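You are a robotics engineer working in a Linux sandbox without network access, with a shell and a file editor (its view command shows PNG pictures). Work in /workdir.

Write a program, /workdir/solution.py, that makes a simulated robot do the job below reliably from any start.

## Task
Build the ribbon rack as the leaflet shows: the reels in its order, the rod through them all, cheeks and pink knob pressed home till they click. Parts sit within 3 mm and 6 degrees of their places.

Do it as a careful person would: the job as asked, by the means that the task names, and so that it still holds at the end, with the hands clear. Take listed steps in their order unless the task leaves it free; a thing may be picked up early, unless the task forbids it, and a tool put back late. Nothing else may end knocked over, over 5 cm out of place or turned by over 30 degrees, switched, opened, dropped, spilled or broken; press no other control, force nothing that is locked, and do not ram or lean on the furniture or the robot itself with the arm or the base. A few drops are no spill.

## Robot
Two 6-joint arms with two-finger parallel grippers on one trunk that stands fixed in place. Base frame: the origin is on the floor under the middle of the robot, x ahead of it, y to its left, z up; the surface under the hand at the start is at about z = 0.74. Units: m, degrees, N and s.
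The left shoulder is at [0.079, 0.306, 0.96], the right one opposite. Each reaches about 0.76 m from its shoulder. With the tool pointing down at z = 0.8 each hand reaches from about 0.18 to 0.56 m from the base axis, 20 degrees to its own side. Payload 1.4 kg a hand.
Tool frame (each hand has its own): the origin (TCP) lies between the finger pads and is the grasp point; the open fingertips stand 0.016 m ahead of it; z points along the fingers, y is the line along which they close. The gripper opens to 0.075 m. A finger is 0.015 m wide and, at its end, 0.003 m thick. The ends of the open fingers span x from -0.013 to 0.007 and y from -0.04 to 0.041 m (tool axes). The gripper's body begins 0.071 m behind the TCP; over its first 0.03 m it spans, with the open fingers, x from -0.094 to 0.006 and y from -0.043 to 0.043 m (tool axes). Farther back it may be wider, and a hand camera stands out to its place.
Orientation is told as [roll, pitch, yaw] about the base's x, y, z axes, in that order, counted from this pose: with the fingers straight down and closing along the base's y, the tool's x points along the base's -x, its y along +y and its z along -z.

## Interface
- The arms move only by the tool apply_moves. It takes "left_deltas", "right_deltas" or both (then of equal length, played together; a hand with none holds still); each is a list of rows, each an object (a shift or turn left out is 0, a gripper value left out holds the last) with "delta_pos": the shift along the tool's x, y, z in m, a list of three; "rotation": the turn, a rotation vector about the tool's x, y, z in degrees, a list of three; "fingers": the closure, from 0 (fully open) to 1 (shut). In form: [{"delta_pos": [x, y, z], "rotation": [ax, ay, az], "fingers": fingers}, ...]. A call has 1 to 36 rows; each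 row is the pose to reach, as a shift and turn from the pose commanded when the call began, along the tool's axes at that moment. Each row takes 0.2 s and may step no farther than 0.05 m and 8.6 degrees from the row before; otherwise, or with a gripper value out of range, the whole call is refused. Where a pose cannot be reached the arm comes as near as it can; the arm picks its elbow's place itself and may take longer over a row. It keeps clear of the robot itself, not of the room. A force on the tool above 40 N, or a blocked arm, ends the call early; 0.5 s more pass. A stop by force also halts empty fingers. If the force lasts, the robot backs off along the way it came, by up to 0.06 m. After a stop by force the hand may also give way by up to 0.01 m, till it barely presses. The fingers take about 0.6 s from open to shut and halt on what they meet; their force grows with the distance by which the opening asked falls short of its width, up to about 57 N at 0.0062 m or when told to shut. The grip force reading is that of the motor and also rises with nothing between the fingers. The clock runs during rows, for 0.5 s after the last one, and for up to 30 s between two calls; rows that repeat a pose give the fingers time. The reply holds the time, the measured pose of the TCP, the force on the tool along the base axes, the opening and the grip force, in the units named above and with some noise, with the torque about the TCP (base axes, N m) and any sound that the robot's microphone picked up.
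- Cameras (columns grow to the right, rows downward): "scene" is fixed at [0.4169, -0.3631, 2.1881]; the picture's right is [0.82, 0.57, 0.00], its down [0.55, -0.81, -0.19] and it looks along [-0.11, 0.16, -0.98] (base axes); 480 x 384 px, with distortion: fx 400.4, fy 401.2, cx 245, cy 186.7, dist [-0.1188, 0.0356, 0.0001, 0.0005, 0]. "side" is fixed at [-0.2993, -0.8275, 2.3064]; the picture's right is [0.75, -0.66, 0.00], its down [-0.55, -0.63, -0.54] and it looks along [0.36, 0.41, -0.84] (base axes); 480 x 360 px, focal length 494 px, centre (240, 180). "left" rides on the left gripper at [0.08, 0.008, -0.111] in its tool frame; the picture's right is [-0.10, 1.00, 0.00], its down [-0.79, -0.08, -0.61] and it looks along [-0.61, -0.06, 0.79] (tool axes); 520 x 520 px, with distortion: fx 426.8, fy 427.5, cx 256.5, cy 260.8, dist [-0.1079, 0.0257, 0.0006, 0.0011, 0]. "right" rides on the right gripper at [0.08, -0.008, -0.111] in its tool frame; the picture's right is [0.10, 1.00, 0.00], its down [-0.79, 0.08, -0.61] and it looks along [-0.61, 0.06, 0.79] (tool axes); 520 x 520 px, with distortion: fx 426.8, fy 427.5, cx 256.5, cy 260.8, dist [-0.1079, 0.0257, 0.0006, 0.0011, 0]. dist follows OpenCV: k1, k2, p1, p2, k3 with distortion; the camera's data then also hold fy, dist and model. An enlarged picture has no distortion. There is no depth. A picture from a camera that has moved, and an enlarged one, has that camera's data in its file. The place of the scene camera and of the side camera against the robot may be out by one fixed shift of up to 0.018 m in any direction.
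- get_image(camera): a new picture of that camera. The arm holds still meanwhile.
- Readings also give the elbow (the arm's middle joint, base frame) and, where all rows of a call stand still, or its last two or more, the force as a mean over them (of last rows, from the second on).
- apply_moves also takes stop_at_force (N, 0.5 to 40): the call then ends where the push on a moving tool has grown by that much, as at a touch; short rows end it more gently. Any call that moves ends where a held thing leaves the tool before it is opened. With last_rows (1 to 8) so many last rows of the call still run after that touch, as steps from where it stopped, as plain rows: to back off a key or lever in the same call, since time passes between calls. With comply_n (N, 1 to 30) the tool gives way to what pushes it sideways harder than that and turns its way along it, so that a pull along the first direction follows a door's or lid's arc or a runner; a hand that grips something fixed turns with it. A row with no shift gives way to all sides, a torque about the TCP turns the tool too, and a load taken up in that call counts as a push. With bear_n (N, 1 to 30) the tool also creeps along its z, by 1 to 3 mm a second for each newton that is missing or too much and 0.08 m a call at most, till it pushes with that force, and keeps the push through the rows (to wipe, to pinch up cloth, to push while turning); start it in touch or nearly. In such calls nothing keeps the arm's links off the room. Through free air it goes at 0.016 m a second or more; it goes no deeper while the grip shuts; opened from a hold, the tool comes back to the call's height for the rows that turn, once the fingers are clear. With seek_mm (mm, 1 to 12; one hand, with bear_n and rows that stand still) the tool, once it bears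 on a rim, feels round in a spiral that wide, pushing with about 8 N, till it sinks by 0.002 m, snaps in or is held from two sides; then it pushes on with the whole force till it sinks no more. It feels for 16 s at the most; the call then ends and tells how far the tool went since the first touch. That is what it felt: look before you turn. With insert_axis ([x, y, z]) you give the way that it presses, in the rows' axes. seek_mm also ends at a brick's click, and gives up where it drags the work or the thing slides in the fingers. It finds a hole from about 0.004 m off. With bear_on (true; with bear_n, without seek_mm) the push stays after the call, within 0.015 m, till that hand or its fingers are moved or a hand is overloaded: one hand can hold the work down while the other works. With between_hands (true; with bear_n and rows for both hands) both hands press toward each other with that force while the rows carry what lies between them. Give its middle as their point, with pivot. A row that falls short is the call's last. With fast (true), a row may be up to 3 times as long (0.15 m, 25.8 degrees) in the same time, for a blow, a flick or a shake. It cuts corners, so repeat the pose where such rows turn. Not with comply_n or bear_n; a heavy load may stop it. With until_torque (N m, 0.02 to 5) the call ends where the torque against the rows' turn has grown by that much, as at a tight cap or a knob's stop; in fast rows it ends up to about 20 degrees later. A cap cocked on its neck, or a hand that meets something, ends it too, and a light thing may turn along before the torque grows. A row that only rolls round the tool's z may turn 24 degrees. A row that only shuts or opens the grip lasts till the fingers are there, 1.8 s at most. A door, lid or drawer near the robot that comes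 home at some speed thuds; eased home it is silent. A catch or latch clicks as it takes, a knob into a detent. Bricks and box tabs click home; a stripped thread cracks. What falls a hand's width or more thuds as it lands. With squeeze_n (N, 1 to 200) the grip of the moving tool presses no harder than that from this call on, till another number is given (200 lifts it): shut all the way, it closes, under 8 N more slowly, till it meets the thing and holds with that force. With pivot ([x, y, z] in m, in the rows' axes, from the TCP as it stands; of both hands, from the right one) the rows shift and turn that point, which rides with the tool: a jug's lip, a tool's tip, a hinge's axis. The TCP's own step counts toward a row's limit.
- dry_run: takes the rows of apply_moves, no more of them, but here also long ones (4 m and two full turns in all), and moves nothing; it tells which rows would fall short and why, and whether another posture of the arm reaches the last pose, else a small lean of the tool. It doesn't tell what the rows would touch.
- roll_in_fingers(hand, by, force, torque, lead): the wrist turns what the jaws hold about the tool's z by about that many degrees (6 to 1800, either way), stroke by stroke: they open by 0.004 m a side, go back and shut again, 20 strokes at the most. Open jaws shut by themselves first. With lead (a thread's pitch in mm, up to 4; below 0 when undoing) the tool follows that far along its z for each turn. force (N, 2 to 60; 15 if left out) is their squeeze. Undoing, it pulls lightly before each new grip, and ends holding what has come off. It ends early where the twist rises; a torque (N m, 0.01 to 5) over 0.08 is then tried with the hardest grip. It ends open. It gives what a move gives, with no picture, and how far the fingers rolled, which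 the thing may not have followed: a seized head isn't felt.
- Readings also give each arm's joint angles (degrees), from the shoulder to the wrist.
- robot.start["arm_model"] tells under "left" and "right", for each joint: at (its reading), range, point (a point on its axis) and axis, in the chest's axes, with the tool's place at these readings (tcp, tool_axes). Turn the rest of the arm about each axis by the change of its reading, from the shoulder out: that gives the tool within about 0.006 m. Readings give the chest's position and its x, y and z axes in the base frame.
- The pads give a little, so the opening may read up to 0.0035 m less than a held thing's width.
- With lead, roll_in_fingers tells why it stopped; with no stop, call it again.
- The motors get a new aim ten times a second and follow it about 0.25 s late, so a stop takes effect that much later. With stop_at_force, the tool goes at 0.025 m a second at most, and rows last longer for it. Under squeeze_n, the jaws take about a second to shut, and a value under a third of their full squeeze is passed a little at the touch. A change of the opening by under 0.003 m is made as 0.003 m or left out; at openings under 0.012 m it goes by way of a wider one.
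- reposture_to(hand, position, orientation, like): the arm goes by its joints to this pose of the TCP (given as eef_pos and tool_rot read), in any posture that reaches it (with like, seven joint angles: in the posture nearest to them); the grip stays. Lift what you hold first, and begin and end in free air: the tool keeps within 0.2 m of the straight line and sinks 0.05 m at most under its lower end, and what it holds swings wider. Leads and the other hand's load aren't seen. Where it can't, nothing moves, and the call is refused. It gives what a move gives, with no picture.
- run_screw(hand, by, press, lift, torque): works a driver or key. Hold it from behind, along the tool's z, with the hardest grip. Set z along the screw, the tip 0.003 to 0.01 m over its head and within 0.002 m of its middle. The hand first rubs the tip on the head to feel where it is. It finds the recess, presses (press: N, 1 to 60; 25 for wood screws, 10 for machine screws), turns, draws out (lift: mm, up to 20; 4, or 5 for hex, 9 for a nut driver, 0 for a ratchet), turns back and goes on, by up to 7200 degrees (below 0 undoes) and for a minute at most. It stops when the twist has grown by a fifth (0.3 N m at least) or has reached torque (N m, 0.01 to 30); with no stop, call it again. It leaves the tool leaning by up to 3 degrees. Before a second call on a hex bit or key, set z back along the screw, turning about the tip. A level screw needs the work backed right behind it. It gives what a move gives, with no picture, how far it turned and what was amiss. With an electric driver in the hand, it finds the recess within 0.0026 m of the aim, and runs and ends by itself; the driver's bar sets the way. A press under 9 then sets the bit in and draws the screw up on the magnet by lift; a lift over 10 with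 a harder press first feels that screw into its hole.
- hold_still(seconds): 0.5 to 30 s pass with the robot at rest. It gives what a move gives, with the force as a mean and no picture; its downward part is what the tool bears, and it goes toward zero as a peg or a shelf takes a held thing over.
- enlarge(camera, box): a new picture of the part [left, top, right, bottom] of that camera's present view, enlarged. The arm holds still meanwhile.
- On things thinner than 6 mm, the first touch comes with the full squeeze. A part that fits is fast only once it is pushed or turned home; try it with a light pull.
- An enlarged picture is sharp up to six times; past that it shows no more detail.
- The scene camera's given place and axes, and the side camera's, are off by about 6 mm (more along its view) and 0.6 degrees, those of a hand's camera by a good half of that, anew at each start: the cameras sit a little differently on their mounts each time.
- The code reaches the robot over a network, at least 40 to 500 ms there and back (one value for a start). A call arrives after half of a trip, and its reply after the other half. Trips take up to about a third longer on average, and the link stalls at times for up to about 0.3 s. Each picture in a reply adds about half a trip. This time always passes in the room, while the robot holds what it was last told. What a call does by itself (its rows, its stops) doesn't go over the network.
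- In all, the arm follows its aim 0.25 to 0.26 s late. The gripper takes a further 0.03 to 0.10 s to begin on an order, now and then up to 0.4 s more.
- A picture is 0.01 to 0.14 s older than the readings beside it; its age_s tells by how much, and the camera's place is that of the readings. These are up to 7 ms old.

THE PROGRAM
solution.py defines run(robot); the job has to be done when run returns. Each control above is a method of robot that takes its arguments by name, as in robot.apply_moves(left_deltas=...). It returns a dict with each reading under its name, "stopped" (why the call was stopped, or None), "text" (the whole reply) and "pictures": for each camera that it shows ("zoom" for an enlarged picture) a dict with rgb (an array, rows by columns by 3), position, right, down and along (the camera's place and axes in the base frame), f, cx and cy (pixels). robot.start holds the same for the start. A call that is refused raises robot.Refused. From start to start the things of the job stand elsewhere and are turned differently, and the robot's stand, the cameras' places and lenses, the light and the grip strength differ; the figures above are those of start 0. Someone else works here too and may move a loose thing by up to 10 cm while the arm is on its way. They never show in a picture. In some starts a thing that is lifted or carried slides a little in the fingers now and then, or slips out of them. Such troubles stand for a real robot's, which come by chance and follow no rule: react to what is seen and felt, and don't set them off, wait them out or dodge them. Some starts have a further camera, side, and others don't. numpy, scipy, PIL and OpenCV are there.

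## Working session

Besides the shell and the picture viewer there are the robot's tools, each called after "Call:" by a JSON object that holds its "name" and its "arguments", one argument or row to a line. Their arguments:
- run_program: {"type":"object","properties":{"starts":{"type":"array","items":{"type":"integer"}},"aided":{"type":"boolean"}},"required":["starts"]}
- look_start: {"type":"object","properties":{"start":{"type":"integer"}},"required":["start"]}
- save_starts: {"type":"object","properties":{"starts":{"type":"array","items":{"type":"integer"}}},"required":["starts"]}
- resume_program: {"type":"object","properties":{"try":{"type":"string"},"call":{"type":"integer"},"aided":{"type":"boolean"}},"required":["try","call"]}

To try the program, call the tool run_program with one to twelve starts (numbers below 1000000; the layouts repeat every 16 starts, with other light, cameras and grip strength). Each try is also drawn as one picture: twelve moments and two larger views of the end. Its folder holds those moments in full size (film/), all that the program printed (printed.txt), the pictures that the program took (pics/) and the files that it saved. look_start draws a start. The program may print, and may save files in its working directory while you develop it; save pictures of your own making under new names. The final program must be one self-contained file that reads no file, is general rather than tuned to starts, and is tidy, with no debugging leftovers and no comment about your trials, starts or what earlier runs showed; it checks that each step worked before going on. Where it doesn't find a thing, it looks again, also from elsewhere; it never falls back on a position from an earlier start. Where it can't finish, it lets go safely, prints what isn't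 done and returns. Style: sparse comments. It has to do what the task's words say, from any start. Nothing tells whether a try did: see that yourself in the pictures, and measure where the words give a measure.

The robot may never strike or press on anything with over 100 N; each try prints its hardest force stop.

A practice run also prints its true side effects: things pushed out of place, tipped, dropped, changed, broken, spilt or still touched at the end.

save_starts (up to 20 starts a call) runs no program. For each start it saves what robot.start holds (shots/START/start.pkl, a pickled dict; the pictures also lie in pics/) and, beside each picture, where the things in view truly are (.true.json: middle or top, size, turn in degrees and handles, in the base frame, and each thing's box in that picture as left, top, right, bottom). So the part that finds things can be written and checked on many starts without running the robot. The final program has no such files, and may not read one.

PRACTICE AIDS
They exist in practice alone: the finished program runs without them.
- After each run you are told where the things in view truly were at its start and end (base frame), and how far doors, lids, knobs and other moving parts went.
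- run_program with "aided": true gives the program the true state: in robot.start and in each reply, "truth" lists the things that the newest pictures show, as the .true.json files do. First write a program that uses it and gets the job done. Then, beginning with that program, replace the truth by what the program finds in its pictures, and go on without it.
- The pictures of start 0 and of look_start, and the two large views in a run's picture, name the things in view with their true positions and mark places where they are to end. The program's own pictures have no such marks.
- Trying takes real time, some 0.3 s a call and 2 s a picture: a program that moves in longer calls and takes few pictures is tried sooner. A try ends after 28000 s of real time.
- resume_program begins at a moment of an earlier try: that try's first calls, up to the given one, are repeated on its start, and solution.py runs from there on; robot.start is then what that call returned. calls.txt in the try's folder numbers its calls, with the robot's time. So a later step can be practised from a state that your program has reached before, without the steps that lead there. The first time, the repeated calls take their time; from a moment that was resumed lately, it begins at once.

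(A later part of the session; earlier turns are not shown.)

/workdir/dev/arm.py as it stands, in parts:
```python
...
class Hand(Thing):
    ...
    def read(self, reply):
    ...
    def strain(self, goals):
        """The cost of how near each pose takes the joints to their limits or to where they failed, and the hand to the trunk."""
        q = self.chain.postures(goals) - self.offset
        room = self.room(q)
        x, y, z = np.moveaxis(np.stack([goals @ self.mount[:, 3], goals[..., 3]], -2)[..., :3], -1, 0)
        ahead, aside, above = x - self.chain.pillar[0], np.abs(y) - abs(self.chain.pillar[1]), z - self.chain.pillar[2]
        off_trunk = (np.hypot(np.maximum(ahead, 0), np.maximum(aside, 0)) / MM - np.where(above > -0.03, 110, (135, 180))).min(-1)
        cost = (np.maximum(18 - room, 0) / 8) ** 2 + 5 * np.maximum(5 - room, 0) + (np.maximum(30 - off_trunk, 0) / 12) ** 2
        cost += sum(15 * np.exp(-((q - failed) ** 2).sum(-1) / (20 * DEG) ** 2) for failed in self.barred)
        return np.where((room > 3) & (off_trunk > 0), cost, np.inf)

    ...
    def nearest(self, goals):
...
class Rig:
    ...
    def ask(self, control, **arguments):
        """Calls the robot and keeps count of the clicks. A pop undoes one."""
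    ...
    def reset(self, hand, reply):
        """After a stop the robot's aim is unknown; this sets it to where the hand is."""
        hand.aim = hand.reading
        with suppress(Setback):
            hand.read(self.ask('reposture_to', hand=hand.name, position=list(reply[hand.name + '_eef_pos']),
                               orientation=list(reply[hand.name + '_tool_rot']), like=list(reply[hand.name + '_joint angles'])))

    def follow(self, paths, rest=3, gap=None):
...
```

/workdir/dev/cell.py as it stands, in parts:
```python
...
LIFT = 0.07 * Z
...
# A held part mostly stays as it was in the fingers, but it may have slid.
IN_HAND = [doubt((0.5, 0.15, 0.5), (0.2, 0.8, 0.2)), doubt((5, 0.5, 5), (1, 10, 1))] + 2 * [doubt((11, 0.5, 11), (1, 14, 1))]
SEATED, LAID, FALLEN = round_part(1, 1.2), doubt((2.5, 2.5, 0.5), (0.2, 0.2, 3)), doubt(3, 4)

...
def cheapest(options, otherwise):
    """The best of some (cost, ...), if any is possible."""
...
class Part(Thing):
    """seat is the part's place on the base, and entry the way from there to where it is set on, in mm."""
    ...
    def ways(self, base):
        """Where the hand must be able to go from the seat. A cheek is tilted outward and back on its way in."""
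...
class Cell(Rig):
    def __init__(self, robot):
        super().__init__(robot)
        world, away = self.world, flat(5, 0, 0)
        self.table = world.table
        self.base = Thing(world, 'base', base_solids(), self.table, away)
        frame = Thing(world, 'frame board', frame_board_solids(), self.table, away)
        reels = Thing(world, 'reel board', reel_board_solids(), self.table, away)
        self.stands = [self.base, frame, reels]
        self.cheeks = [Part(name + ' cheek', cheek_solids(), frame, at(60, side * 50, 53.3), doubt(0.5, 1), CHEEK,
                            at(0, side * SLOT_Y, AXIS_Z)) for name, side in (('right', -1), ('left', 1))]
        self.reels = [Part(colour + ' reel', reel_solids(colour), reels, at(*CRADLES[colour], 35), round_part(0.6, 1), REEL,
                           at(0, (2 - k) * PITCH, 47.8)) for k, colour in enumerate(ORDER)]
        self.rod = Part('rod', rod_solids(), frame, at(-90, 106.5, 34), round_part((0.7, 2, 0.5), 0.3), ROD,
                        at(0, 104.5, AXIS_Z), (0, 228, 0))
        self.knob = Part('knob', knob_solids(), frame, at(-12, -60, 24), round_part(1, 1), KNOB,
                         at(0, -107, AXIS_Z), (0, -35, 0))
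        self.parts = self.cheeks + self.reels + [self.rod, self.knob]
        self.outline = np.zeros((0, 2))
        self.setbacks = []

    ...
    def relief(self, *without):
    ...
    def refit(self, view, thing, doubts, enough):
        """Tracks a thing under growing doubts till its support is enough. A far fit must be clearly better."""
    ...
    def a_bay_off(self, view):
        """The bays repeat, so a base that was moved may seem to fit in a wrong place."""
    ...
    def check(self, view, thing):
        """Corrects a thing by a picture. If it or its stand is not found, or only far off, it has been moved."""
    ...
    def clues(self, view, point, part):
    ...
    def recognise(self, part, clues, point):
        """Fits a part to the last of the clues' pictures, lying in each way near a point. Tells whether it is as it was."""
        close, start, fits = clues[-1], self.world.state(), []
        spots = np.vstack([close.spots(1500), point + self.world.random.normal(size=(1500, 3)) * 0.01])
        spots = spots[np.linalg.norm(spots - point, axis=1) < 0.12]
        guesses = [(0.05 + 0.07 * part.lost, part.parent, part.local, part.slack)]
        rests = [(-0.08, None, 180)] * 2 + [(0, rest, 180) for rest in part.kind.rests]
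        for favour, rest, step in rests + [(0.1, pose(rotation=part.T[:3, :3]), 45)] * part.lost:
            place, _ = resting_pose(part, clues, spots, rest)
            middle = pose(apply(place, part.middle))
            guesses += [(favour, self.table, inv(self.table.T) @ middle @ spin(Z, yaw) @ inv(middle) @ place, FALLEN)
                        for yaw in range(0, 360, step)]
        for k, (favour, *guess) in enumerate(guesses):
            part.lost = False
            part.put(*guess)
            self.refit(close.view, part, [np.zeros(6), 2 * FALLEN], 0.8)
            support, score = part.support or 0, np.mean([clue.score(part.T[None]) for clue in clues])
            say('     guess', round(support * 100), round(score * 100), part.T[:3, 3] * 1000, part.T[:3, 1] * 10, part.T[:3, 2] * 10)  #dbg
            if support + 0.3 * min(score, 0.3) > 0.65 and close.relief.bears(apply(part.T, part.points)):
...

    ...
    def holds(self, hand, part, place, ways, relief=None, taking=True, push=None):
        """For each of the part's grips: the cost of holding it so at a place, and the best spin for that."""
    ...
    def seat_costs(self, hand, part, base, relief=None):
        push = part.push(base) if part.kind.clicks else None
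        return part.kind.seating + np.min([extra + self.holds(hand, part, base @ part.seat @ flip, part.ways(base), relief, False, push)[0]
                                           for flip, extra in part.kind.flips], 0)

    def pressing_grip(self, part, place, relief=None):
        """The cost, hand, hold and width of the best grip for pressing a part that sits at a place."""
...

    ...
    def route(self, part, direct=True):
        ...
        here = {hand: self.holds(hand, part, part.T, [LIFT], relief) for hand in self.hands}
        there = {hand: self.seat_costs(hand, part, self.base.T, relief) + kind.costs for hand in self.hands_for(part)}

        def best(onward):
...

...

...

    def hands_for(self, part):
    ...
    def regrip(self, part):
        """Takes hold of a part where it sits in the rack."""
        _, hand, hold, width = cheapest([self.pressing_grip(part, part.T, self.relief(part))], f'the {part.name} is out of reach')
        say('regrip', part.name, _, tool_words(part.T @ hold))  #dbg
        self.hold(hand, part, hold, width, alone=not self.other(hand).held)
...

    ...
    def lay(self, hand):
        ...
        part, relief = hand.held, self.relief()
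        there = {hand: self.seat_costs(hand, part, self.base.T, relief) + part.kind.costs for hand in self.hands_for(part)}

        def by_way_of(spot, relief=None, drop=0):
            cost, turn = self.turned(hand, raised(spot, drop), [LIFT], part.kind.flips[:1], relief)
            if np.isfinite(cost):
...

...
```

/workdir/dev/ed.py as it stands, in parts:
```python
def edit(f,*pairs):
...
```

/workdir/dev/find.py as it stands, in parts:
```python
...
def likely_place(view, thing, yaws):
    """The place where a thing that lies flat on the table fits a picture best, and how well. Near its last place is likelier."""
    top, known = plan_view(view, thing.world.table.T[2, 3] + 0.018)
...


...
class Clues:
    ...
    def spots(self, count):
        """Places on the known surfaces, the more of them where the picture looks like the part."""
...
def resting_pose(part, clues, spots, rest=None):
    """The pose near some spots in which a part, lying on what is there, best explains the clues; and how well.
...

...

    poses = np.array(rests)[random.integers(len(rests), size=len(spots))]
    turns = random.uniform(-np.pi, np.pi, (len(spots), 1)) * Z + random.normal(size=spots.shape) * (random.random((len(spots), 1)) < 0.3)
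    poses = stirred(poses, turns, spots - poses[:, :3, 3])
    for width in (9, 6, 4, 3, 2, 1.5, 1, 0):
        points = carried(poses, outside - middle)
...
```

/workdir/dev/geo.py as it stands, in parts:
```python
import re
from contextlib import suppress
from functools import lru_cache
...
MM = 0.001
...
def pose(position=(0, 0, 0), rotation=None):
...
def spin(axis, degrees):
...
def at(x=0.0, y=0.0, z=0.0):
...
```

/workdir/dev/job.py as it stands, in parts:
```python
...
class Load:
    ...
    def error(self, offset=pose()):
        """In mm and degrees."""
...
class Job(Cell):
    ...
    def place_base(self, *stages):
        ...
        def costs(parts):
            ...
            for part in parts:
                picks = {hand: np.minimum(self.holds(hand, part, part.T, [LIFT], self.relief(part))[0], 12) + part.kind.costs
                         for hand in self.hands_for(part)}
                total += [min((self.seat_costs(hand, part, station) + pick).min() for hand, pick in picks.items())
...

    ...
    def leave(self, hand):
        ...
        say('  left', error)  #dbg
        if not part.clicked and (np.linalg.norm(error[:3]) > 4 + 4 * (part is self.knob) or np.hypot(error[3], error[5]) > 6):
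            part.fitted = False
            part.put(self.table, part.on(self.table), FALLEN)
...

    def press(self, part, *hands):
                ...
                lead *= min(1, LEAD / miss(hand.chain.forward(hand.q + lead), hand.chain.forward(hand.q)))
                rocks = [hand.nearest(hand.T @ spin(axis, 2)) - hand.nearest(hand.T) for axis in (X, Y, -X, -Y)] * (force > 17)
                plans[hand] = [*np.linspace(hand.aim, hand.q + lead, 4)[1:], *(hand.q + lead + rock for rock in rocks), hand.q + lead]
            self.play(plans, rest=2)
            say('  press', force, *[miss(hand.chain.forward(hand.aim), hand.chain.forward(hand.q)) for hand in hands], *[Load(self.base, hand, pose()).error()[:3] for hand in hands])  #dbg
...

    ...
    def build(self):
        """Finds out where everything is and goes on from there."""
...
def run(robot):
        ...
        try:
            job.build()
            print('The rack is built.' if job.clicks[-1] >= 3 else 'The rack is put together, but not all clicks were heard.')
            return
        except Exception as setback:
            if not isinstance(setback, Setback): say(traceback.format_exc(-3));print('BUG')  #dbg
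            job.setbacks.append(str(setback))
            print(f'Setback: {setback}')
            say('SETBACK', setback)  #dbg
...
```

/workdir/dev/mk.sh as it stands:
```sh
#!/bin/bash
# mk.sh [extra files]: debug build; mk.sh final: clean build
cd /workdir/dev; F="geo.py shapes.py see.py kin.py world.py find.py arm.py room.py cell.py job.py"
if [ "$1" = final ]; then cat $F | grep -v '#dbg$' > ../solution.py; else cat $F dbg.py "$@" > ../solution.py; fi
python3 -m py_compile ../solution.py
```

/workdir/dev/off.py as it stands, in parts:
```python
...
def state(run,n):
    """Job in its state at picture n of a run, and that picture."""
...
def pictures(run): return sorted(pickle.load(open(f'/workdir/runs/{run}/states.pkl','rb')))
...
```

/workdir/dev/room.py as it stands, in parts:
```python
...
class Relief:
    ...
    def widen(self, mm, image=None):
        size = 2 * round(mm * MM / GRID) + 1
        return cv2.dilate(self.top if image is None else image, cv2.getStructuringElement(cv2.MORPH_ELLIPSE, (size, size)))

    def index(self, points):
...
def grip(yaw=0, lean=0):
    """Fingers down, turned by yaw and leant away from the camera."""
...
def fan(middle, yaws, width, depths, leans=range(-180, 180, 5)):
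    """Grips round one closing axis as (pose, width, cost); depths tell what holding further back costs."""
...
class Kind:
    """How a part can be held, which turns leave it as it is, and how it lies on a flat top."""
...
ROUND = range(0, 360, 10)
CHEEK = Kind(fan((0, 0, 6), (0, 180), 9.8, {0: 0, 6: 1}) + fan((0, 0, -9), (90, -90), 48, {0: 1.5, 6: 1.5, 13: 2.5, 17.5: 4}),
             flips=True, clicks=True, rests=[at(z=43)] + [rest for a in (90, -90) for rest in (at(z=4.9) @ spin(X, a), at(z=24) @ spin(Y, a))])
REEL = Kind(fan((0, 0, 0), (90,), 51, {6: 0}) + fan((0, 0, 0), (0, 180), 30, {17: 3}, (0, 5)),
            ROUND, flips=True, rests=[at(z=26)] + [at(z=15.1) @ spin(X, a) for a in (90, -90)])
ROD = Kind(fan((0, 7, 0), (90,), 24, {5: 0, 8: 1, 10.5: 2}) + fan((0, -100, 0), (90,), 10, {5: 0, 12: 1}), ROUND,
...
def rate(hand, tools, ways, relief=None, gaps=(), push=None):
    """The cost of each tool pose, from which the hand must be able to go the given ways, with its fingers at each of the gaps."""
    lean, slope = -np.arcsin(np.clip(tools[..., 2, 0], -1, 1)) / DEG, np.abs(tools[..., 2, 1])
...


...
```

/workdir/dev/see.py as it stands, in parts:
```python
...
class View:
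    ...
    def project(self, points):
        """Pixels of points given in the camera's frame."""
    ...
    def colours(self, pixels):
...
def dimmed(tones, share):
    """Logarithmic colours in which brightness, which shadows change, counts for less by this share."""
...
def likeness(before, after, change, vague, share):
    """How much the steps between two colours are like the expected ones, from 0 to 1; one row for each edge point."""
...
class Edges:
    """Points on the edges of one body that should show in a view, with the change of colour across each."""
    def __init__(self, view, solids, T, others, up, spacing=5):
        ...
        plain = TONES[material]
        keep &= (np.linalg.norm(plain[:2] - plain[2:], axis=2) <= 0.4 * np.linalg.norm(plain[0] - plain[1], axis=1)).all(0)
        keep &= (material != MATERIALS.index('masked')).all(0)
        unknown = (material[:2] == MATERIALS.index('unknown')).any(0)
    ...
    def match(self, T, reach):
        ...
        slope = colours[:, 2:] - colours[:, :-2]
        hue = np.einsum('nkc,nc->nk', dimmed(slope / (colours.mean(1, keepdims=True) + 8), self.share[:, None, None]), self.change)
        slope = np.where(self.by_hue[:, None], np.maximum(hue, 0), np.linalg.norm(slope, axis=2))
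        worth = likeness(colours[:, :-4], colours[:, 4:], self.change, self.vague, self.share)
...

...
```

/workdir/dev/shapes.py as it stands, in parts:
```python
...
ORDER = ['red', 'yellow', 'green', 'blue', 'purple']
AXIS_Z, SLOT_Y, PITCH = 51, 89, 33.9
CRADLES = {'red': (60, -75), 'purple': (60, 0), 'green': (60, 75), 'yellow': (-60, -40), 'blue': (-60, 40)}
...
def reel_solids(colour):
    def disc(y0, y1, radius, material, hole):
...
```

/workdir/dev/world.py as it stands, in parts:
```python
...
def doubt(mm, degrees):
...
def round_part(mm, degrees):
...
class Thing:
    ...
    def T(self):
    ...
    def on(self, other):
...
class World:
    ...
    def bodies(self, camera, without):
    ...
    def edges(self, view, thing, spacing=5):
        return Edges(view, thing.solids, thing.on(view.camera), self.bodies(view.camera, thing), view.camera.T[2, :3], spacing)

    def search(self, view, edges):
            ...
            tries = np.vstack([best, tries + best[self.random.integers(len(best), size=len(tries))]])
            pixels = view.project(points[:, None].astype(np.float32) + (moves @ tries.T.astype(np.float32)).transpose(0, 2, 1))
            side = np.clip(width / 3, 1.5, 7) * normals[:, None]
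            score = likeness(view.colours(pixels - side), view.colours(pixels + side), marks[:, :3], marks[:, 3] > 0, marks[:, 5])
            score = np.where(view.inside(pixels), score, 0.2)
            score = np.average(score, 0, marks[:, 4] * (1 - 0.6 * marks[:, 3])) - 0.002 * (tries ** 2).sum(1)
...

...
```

```bash
cd /workdir/dev && cp ../solution.py /tmp/before.py && python3 - <<'E'
from ed import edit
edit('geo.py',("import re\n",'''"""Builds the ribbon rack.

One Kalman filter holds the poses of the kit and the errors of the arms and cameras, and is corrected by
fitting the kit's edges to pictures. Each part is taken, led into its place and checked. After a setback
the table is surveyed again and the work goes on from what is found.
"""
import re
'''))
edit('shapes.py',("""    return [disc(-13.4, 13.4, 25.5, colour, 8)] + \\
        [solid for s in (-1, 1) for solid in (disc(s * 13.4, s * 15, 26, 'card', 8), disc(s * 15, s * 15.1, 21, colour, 12.5))]
""","""    solids = [disc(-13.4, 13.4, 25.5, colour, 8)]
    for s in (-1, 1):
        solids += [disc(s * 13.4, s * 15, 26, 'card', 8), disc(s * 15, s * 15.1, 21, colour, 12.5)]
    return solids
"""))
edit('see.py',("""        keep &= (np.linalg.norm(plain[:2] - plain[2:], axis=2) <= 0.4 * np.linalg.norm(plain[0] - plain[1], axis=1)).all(0)
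""","""        contrast = np.linalg.norm(plain[0] - plain[1], axis=1)
        keep &= (np.linalg.norm(plain[:2] - plain[2:], axis=2) <= 0.4 * contrast).all(0)
"""),("""        hue = np.einsum('nkc,nc->nk', dimmed(slope / (colours.mean(1, keepdims=True) + 8), self.share[:, None, None]), self.change)
""","""        relative = slope / (colours.mean(1, keepdims=True) + 8)
        hue = np.einsum('nkc,nc->nk', dimmed(relative, self.share[:, None, None]), self.change)
"""))
edit('world.py',("""        return Edges(view, thing.solids, thing.on(view.camera), self.bodies(view.camera, thing), view.camera.T[2, :3], spacing)
""","""        camera = view.camera
        return Edges(view, thing.solids, thing.on(camera), self.bodies(camera, thing), camera.T[2, :3], spacing)
"""),("""            pixels = view.project(points[:, None].astype(np.float32) + (moves @ tries.T.astype(np.float32)).transpose(0, 2, 1))
""","""            shifts = (moves @ tries.T.astype(np.float32)).transpose(0, 2, 1)
            pixels = view.project(points[:, None].astype(np.float32) + shifts)
"""),("""            score = likeness(view.colours(pixels - side), view.colours(pixels + side), marks[:, :3], marks[:, 3] > 0, marks[:, 5])
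""","""            before, after = view.colours(pixels - side), view.colours(pixels + side)
            score = likeness(before, after, marks[:, :3], marks[:, 3] > 0, marks[:, 5])
"""))
edit('find.py',('''"""The place where a thing that lies flat on the table fits a picture best, and how well. Near its last place is likelier."""''',
'''"""Where a thing that lies flat on the table fits a picture best, and how well. Near its last place is likelier."""'''),
("""    turns = random.uniform(-np.pi, np.pi, (len(spots), 1)) * Z + random.normal(size=spots.shape) * (random.random((len(spots), 1)) < 0.3)
""","""    turns = random.uniform(-np.pi, np.pi, (len(spots), 1)) * Z
    turns += random.normal(size=spots.shape) * (random.random((len(spots), 1)) < 0.3)
"""))
edit('arm.py',('''"""The cost of how near each pose takes the joints to their limits or to where they failed, and the hand to the trunk."""''',
'''"""The cost of each pose: near the joints' limits, near postures that failed, or with the hand near the trunk."""'''),
("""        off_trunk = (np.hypot(np.maximum(ahead, 0), np.maximum(aside, 0)) / MM - np.where(above > -0.03, 110, (135, 180))).min(-1)
        cost = (np.maximum(18 - room, 0) / 8) ** 2 + 5 * np.maximum(5 - room, 0) + (np.maximum(30 - off_trunk, 0) / 12) ** 2
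""","""        needed = np.where(above > -0.03, 110, (135, 180))
        off_trunk = (np.hypot(np.maximum(ahead, 0), np.maximum(aside, 0)) / MM - needed).min(-1)
        cost = (np.maximum(18 - room, 0) / 8) ** 2 + 5 * np.maximum(5 - room, 0)
        cost += (np.maximum(30 - off_trunk, 0) / 12) ** 2
"""),("""        with suppress(Setback):
            hand.read(self.ask('reposture_to', hand=hand.name, position=list(reply[hand.name + '_eef_pos']),
                               orientation=list(reply[hand.name + '_tool_rot']), like=list(reply[hand.name + '_joint angles'])))
""","""        position, orientation, like = (list(reply[hand.name + key]) for key in ('_eef_pos', '_tool_rot', '_joint angles'))
        with suppress(Setback):
            hand.read(self.ask('reposture_to', hand=hand.name, position=position, orientation=orientation, like=like))
"""))
edit('room.py',("""        return cv2.dilate(self.top if image is None else image, cv2.getStructuringElement(cv2.MORPH_ELLIPSE, (size, size)))
""","""        disc = cv2.getStructuringElement(cv2.MORPH_ELLIPSE, (size, size))
        return cv2.dilate(self.top if image is None else image, disc)
"""),("""CHEEK = Kind(fan((0, 0, 6), (0, 180), 9.8, {0: 0, 6: 1}) + fan((0, 0, -9), (90, -90), 48, {0: 1.5, 6: 1.5, 13: 2.5, 17.5: 4}),
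             flips=True, clicks=True, rests=[at(z=43)] + [rest for a in (90, -90) for rest in (at(z=4.9) @ spin(X, a), at(z=24) @ spin(Y, a))])
""","""CHEEK = Kind(fan((0, 0, 6), (0, 180), 9.8, {0: 0, 6: 1})
             + fan((0, 0, -9), (90, -90), 48, {0: 1.5, 6: 1.5, 13: 2.5, 17.5: 4}), flips=True, clicks=True,
             rests=[at(z=43)] + [rest for a in (90, -90) for rest in (at(z=4.9) @ spin(X, a), at(z=24) @ spin(Y, a))])
"""),('''"""The cost of each tool pose, from which the hand must be able to go the given ways, with its fingers at each of the gaps."""''',
'''"""The cost of each tool pose. The hand must be able to go the given ways from it and have room at each finger gap."""'''))
edit('cell.py',("""IN_HAND = [doubt((0.5, 0.15, 0.5), (0.2, 0.8, 0.2)), doubt((5, 0.5, 5), (1, 10, 1))] + 2 * [doubt((11, 0.5, 11), (1, 14, 1))]
""","""IN_HAND = [doubt((0.5, 0.15, 0.5), (0.2, 0.8, 0.2)), doubt((5, 0.5, 5), (1, 10, 1)),
           *2 * [doubt((11, 0.5, 11), (1, 14, 1))]]
"""),("""        self.reels = [Part(colour + ' reel', reel_solids(colour), reels, at(*CRADLES[colour], 35), round_part(0.6, 1), REEL,
                           at(0, (2 - k) * PITCH, 47.8)) for k, colour in enumerate(ORDER)]
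""","""        self.reels = [Part(colour + ' reel', reel_solids(colour), reels, at(*CRADLES[colour], 35), round_part(0.6, 1),
                           REEL, at(0, (2 - k) * PITCH, 47.8)) for k, colour in enumerate(ORDER)]
"""),('''"""Fits a part to the last of the clues' pictures, lying in each way near a point. Tells whether it is as it was."""''',
'''"""Fits a part, lying in each way near a point, to the newest clues. Tells whether it is as it was."""'''),
("""        return part.kind.seating + np.min([extra + self.holds(hand, part, base @ part.seat @ flip, part.ways(base), relief, False, push)[0]
                                           for flip, extra in part.kind.flips], 0)
""","""        costs = [extra + self.holds(hand, part, base @ part.seat @ flip, part.ways(base), relief, False, push)[0]
                 for flip, extra in part.kind.flips]
        return part.kind.seating + np.min(costs, 0)
"""),("""        _, hand, hold, width = cheapest([self.pressing_grip(part, part.T, self.relief(part))], f'the {part.name} is out of reach')
""","""        option = self.pressing_grip(part, part.T, self.relief(part))
        _, hand, hold, width = cheapest([option], f'the {part.name} is out of reach')
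"""),("""        there = {hand: self.seat_costs(hand, part, self.base.T, relief) + part.kind.costs for hand in self.hands_for(part)}

        def by_way_of(spot, relief=None, drop=0):
""","""        there = self.last_legs(part, relief)

        def by_way_of(spot, relief=None, drop=0):
"""),("""        there = {hand: self.seat_costs(hand, part, self.base.T, relief) + kind.costs for hand in self.hands_for(part)}
""","""        there = self.last_legs(part, relief)
"""),("""    def pressing_grip(self""","""    def last_legs(self, part, relief):
        \"\"\"For each hand that may seat a part, the cost of doing so in each grip.\"\"\"
        return {hand: self.seat_costs(hand, part, self.base.T, relief) + part.kind.costs for hand in self.hands_for(part)}

    def pressing_grip(self"""))
edit('job.py',("""                picks = {hand: np.minimum(self.holds(hand, part, part.T, [LIFT], self.relief(part))[0], 12) + part.kind.costs
""","""                relief = self.relief(part)
                picks = {hand: np.minimum(self.holds(hand, part, part.T, [LIFT], relief)[0], 12) + part.kind.costs
"""),("""        if not part.clicked and (np.linalg.norm(error[:3]) > 4 + 4 * (part is self.knob) or np.hypot(error[3], error[5]) > 6):
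""","""        astray = np.linalg.norm(error[:3]) > (8 if part is self.knob else 4) or np.hypot(error[3], error[5]) > 6
        if astray and not part.clicked:
"""),("""                rocks = [hand.nearest(hand.T @ spin(axis, 2)) - hand.nearest(hand.T) for axis in (X, Y, -X, -Y)] * (force > 17)
                plans[hand] = [*np.linspace(hand.aim, hand.q + lead, 4)[1:], *(hand.q + lead + rock for rock in rocks), hand.q + lead]
""","""                aim, axes = hand.q + lead, (X, Y, -X, -Y) if force > 17 else ()
                rocks = [aim + hand.nearest(hand.T @ spin(axis, 2)) - hand.nearest(hand.T) for axis in axes]
                plans[hand] = [*np.linspace(hand.aim, aim, 4)[1:], *rocks, aim]
"""),("""            job.build()
            print('The rack is built.' if job.clicks[-1] >= 3 else 'The rack is put together, but not all clicks were heard.')
            return
""","""            job.build()
            if job.clicks[-1] >= 3:
                print('The rack is built.')
            else:
                print('The rack is put together, but not all clicks were heard.')
            return
"""))
E
./mk.sh final; awk 'length>122{print NR": "$0}' ../solution.py; cat all.sh; cat off.py | head -40
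```

```text
#!/bin/bash
cd /workdir/dev; export OMP_NUM_THREADS=1
python3 off.py 0 1 2 3 4 5 6 7 > /tmp/o1.txt 2>&1 & python3 off.py 8 9 10 11 12 13 14 15 > /tmp/o2.txt 2>&1; wait
cat /tmp/o1.txt /tmp/o2.txt | sed 's/ \+/ /g;s/^\[0\] //' | grep -v -e reel 
# offline planner check on the true layouts
import os,sys,pickle,json,time
os.environ['OUT']='/dev/null'
exec(open('/workdir/solution.py').read())
_out=sys.stdout
def layout(s):
    t=json.load(open(f'/workdir/shots/{s}/pics/000_scene.true.json'))['things']+json.load(open(f'/workdir/shots/{s}/pics/000_side.true.json'))['things']
    T={x['name']:x for x in t}
    def F(n): return flat(*T[n]['centre'][:2],(T[n]['yaw']+90)*DEG)
    rod=T['rack rod'];fr=flat(*rod['centre'][:2],rod['yaw']*DEG)@pose((.091,-.0035,0))
    return F('ribbon rack base'),F('ribbon rack frame parts board') if 'ribbon rack frame parts board' in T else fr,F('ribbon rack reel parts board')
class Fake:
    Refused=Exception
    def __init__(s,n): s.start=pickle.load(open(f'/workdir/shots/{n}/start.pkl','rb'))
def make(s):
    j=Job(Tap(Fake(s)))
    for t,T in zip(j.stands,layout(s)):
        t.local=T;j.outline=np.vstack([j.outline,apply(t.T,t.solids[0].points)[:,:2]])
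    return j
_logs={}
def state(run,n):
    """Job in its state at picture n of a run, and that picture."""
    if run not in _logs: _logs[run]=[pickle.load(open(f'/workdir/runs/{run}/{f}.pkl','rb')) for f in ('log','states')]
    L,S=_logs[run];f=Fake.__new__(Fake);f.start=L[0][2];j=Job(Tap(f));unsnap(j.world,S[n]);j.outline=S[n]['outline']
    cam=[t for t in j.world.things if t.name==S[n]['camera'] and not isinstance(t,Hand)][0]
    return j,View(list(L[n][2]['pictures'].values())[0],cam)
def pictures(run): return sorted(pickle.load(open(f'/workdir/runs/{run}/states.pkl','rb')))
if __name__=='__main__':
  for s in map(int,sys.argv[1:]):
    j=make(s);print('== start',s,flush=True);t0=time.time()
    def draw(goal): j.base.local=inv(j.table.T)@goal
    j.draw_base=draw;j.place_base(j.cheeks,j.parts[2:]);t1=time.time()
    for p in j.parts:
        if p is j.reels[0]: j.place_base(j.parts[2:])
        try: hand,hold,w,direct=j.route(p)
        except Setback as e: print(e)
        p.parent,p.local,p.fitted=j.base,p.seat,True
    print(round(t1-t0,1),round(time.time()-t1,1),flush=True)
```

```bash
cd /workdir/dev && ./mk.sh && export OMP_NUM_THREADS=1 NOOV=1 && python3 off.py 2 2>&1 | sed 's/ \+/ /g' | cut -c1-120 | grep -v reel; cat > t41.py <<'E'
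from off import *
import off
j,v=state('037_start64',84)
try: j.check(v,j.base);print('accepted')
except Setback as e: print('setback',e)
j,v=state('037_start64',281 if 281 in pictures('037_start64') else pictures('037_start64')[-1])
try: j.check(v,j.base);print('accepted',j.base.support)
except Setback as e: print('setback',e)
for run in('036_start80','036_start83','037_start79'):
    n=pictures(run)[-1];j,v=state(run,n);j.refit(v,j.base,[np.zeros(6)],.65);print(run,j.a_bay_off(v))
j,v=state('037_start83',pictures('037_start83')[-1]);c=[j.clues(v,j.knob.T[:3,3],j.knob)];print(resting_pose(j.knob,c,c[0].spots(500))[1])
E
python3 t41.py 2>&1 | grep -v '  ~' | cut -c1-150
```

```text
== start 2
[0] station 164 34.6 76.4 -> 1.1 48.0 35.5 [564. 40.] -4 [439. 90.] 6
[0] route right cheek 0.9 0.9 left yaw 6 lean 20 slope 0 9.8 True
[0] route left cheek 0.2 0.2 left yaw 6 lean 25 slope 0 9.8 True
[0] station 90 48.0 0.0 -> 35.5 0.0 0.0 [439. 90.] 6 [439. 15.] 6
[0] route rod 4.7 4.7 left yaw -84 lean 25 slope -10 24 True
[0] route knob inf 16.6 left yaw 6 lean 15 slope 0 24 False
6.5 8.2
[0]   rivals 68.4 [55.6 94.8 59.7 52.1]
setback the base is not where it was
accepted 0.8514318561872911
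[0]   rivals 119.1 [59.5 59.3 51.5 38.8]
036_start80 False
[0]   rivals 124.7 [38.1 53.5 65.4 68.7]
036_start83 False
[0]   rivals 106.6 [42.7 58.4 63.1 69.5]
037_start79 False
0.49820224331324836
```

```bash
cd /workdir/dev && ./mk.sh final && mkdir -p old/v038 && cp geo.py shapes.py see.py kin.py world.py find.py arm.py room.py cell.py job.py dbg.py ../solution.py old/v038/ && grep -c -e 'say(' -e dbg ../solution.py; tail -20 ../solution.py; md5sum ../solution.py
```

```text
0
                    self.lay(hand)
                self.park(hand)
        missing = [part.name for part in self.parts if part.lost or not part.fitted]
        print('Not fitted: ' + ', '.join(missing) if missing else 'All is fitted, but the last check could not be made.')


def run(robot):
    job = Job(robot)
    while len(job.setbacks) < SETBACKS and max(map(job.setbacks.count, job.setbacks), default=0) < REPEATS:
        try:
            job.build()
            if job.clicks[-1] >= 3:
                print('The rack is built.')
            else:
                print('The rack is put together, but not all clicks were heard.')
            return
        except Exception as setback:
            job.setbacks.append(str(setback))
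            print(f'Setback: {setback}')
    job.give_up()
63d0818150cd6145a63cb3123fb4d1c3  ../solution.py
```

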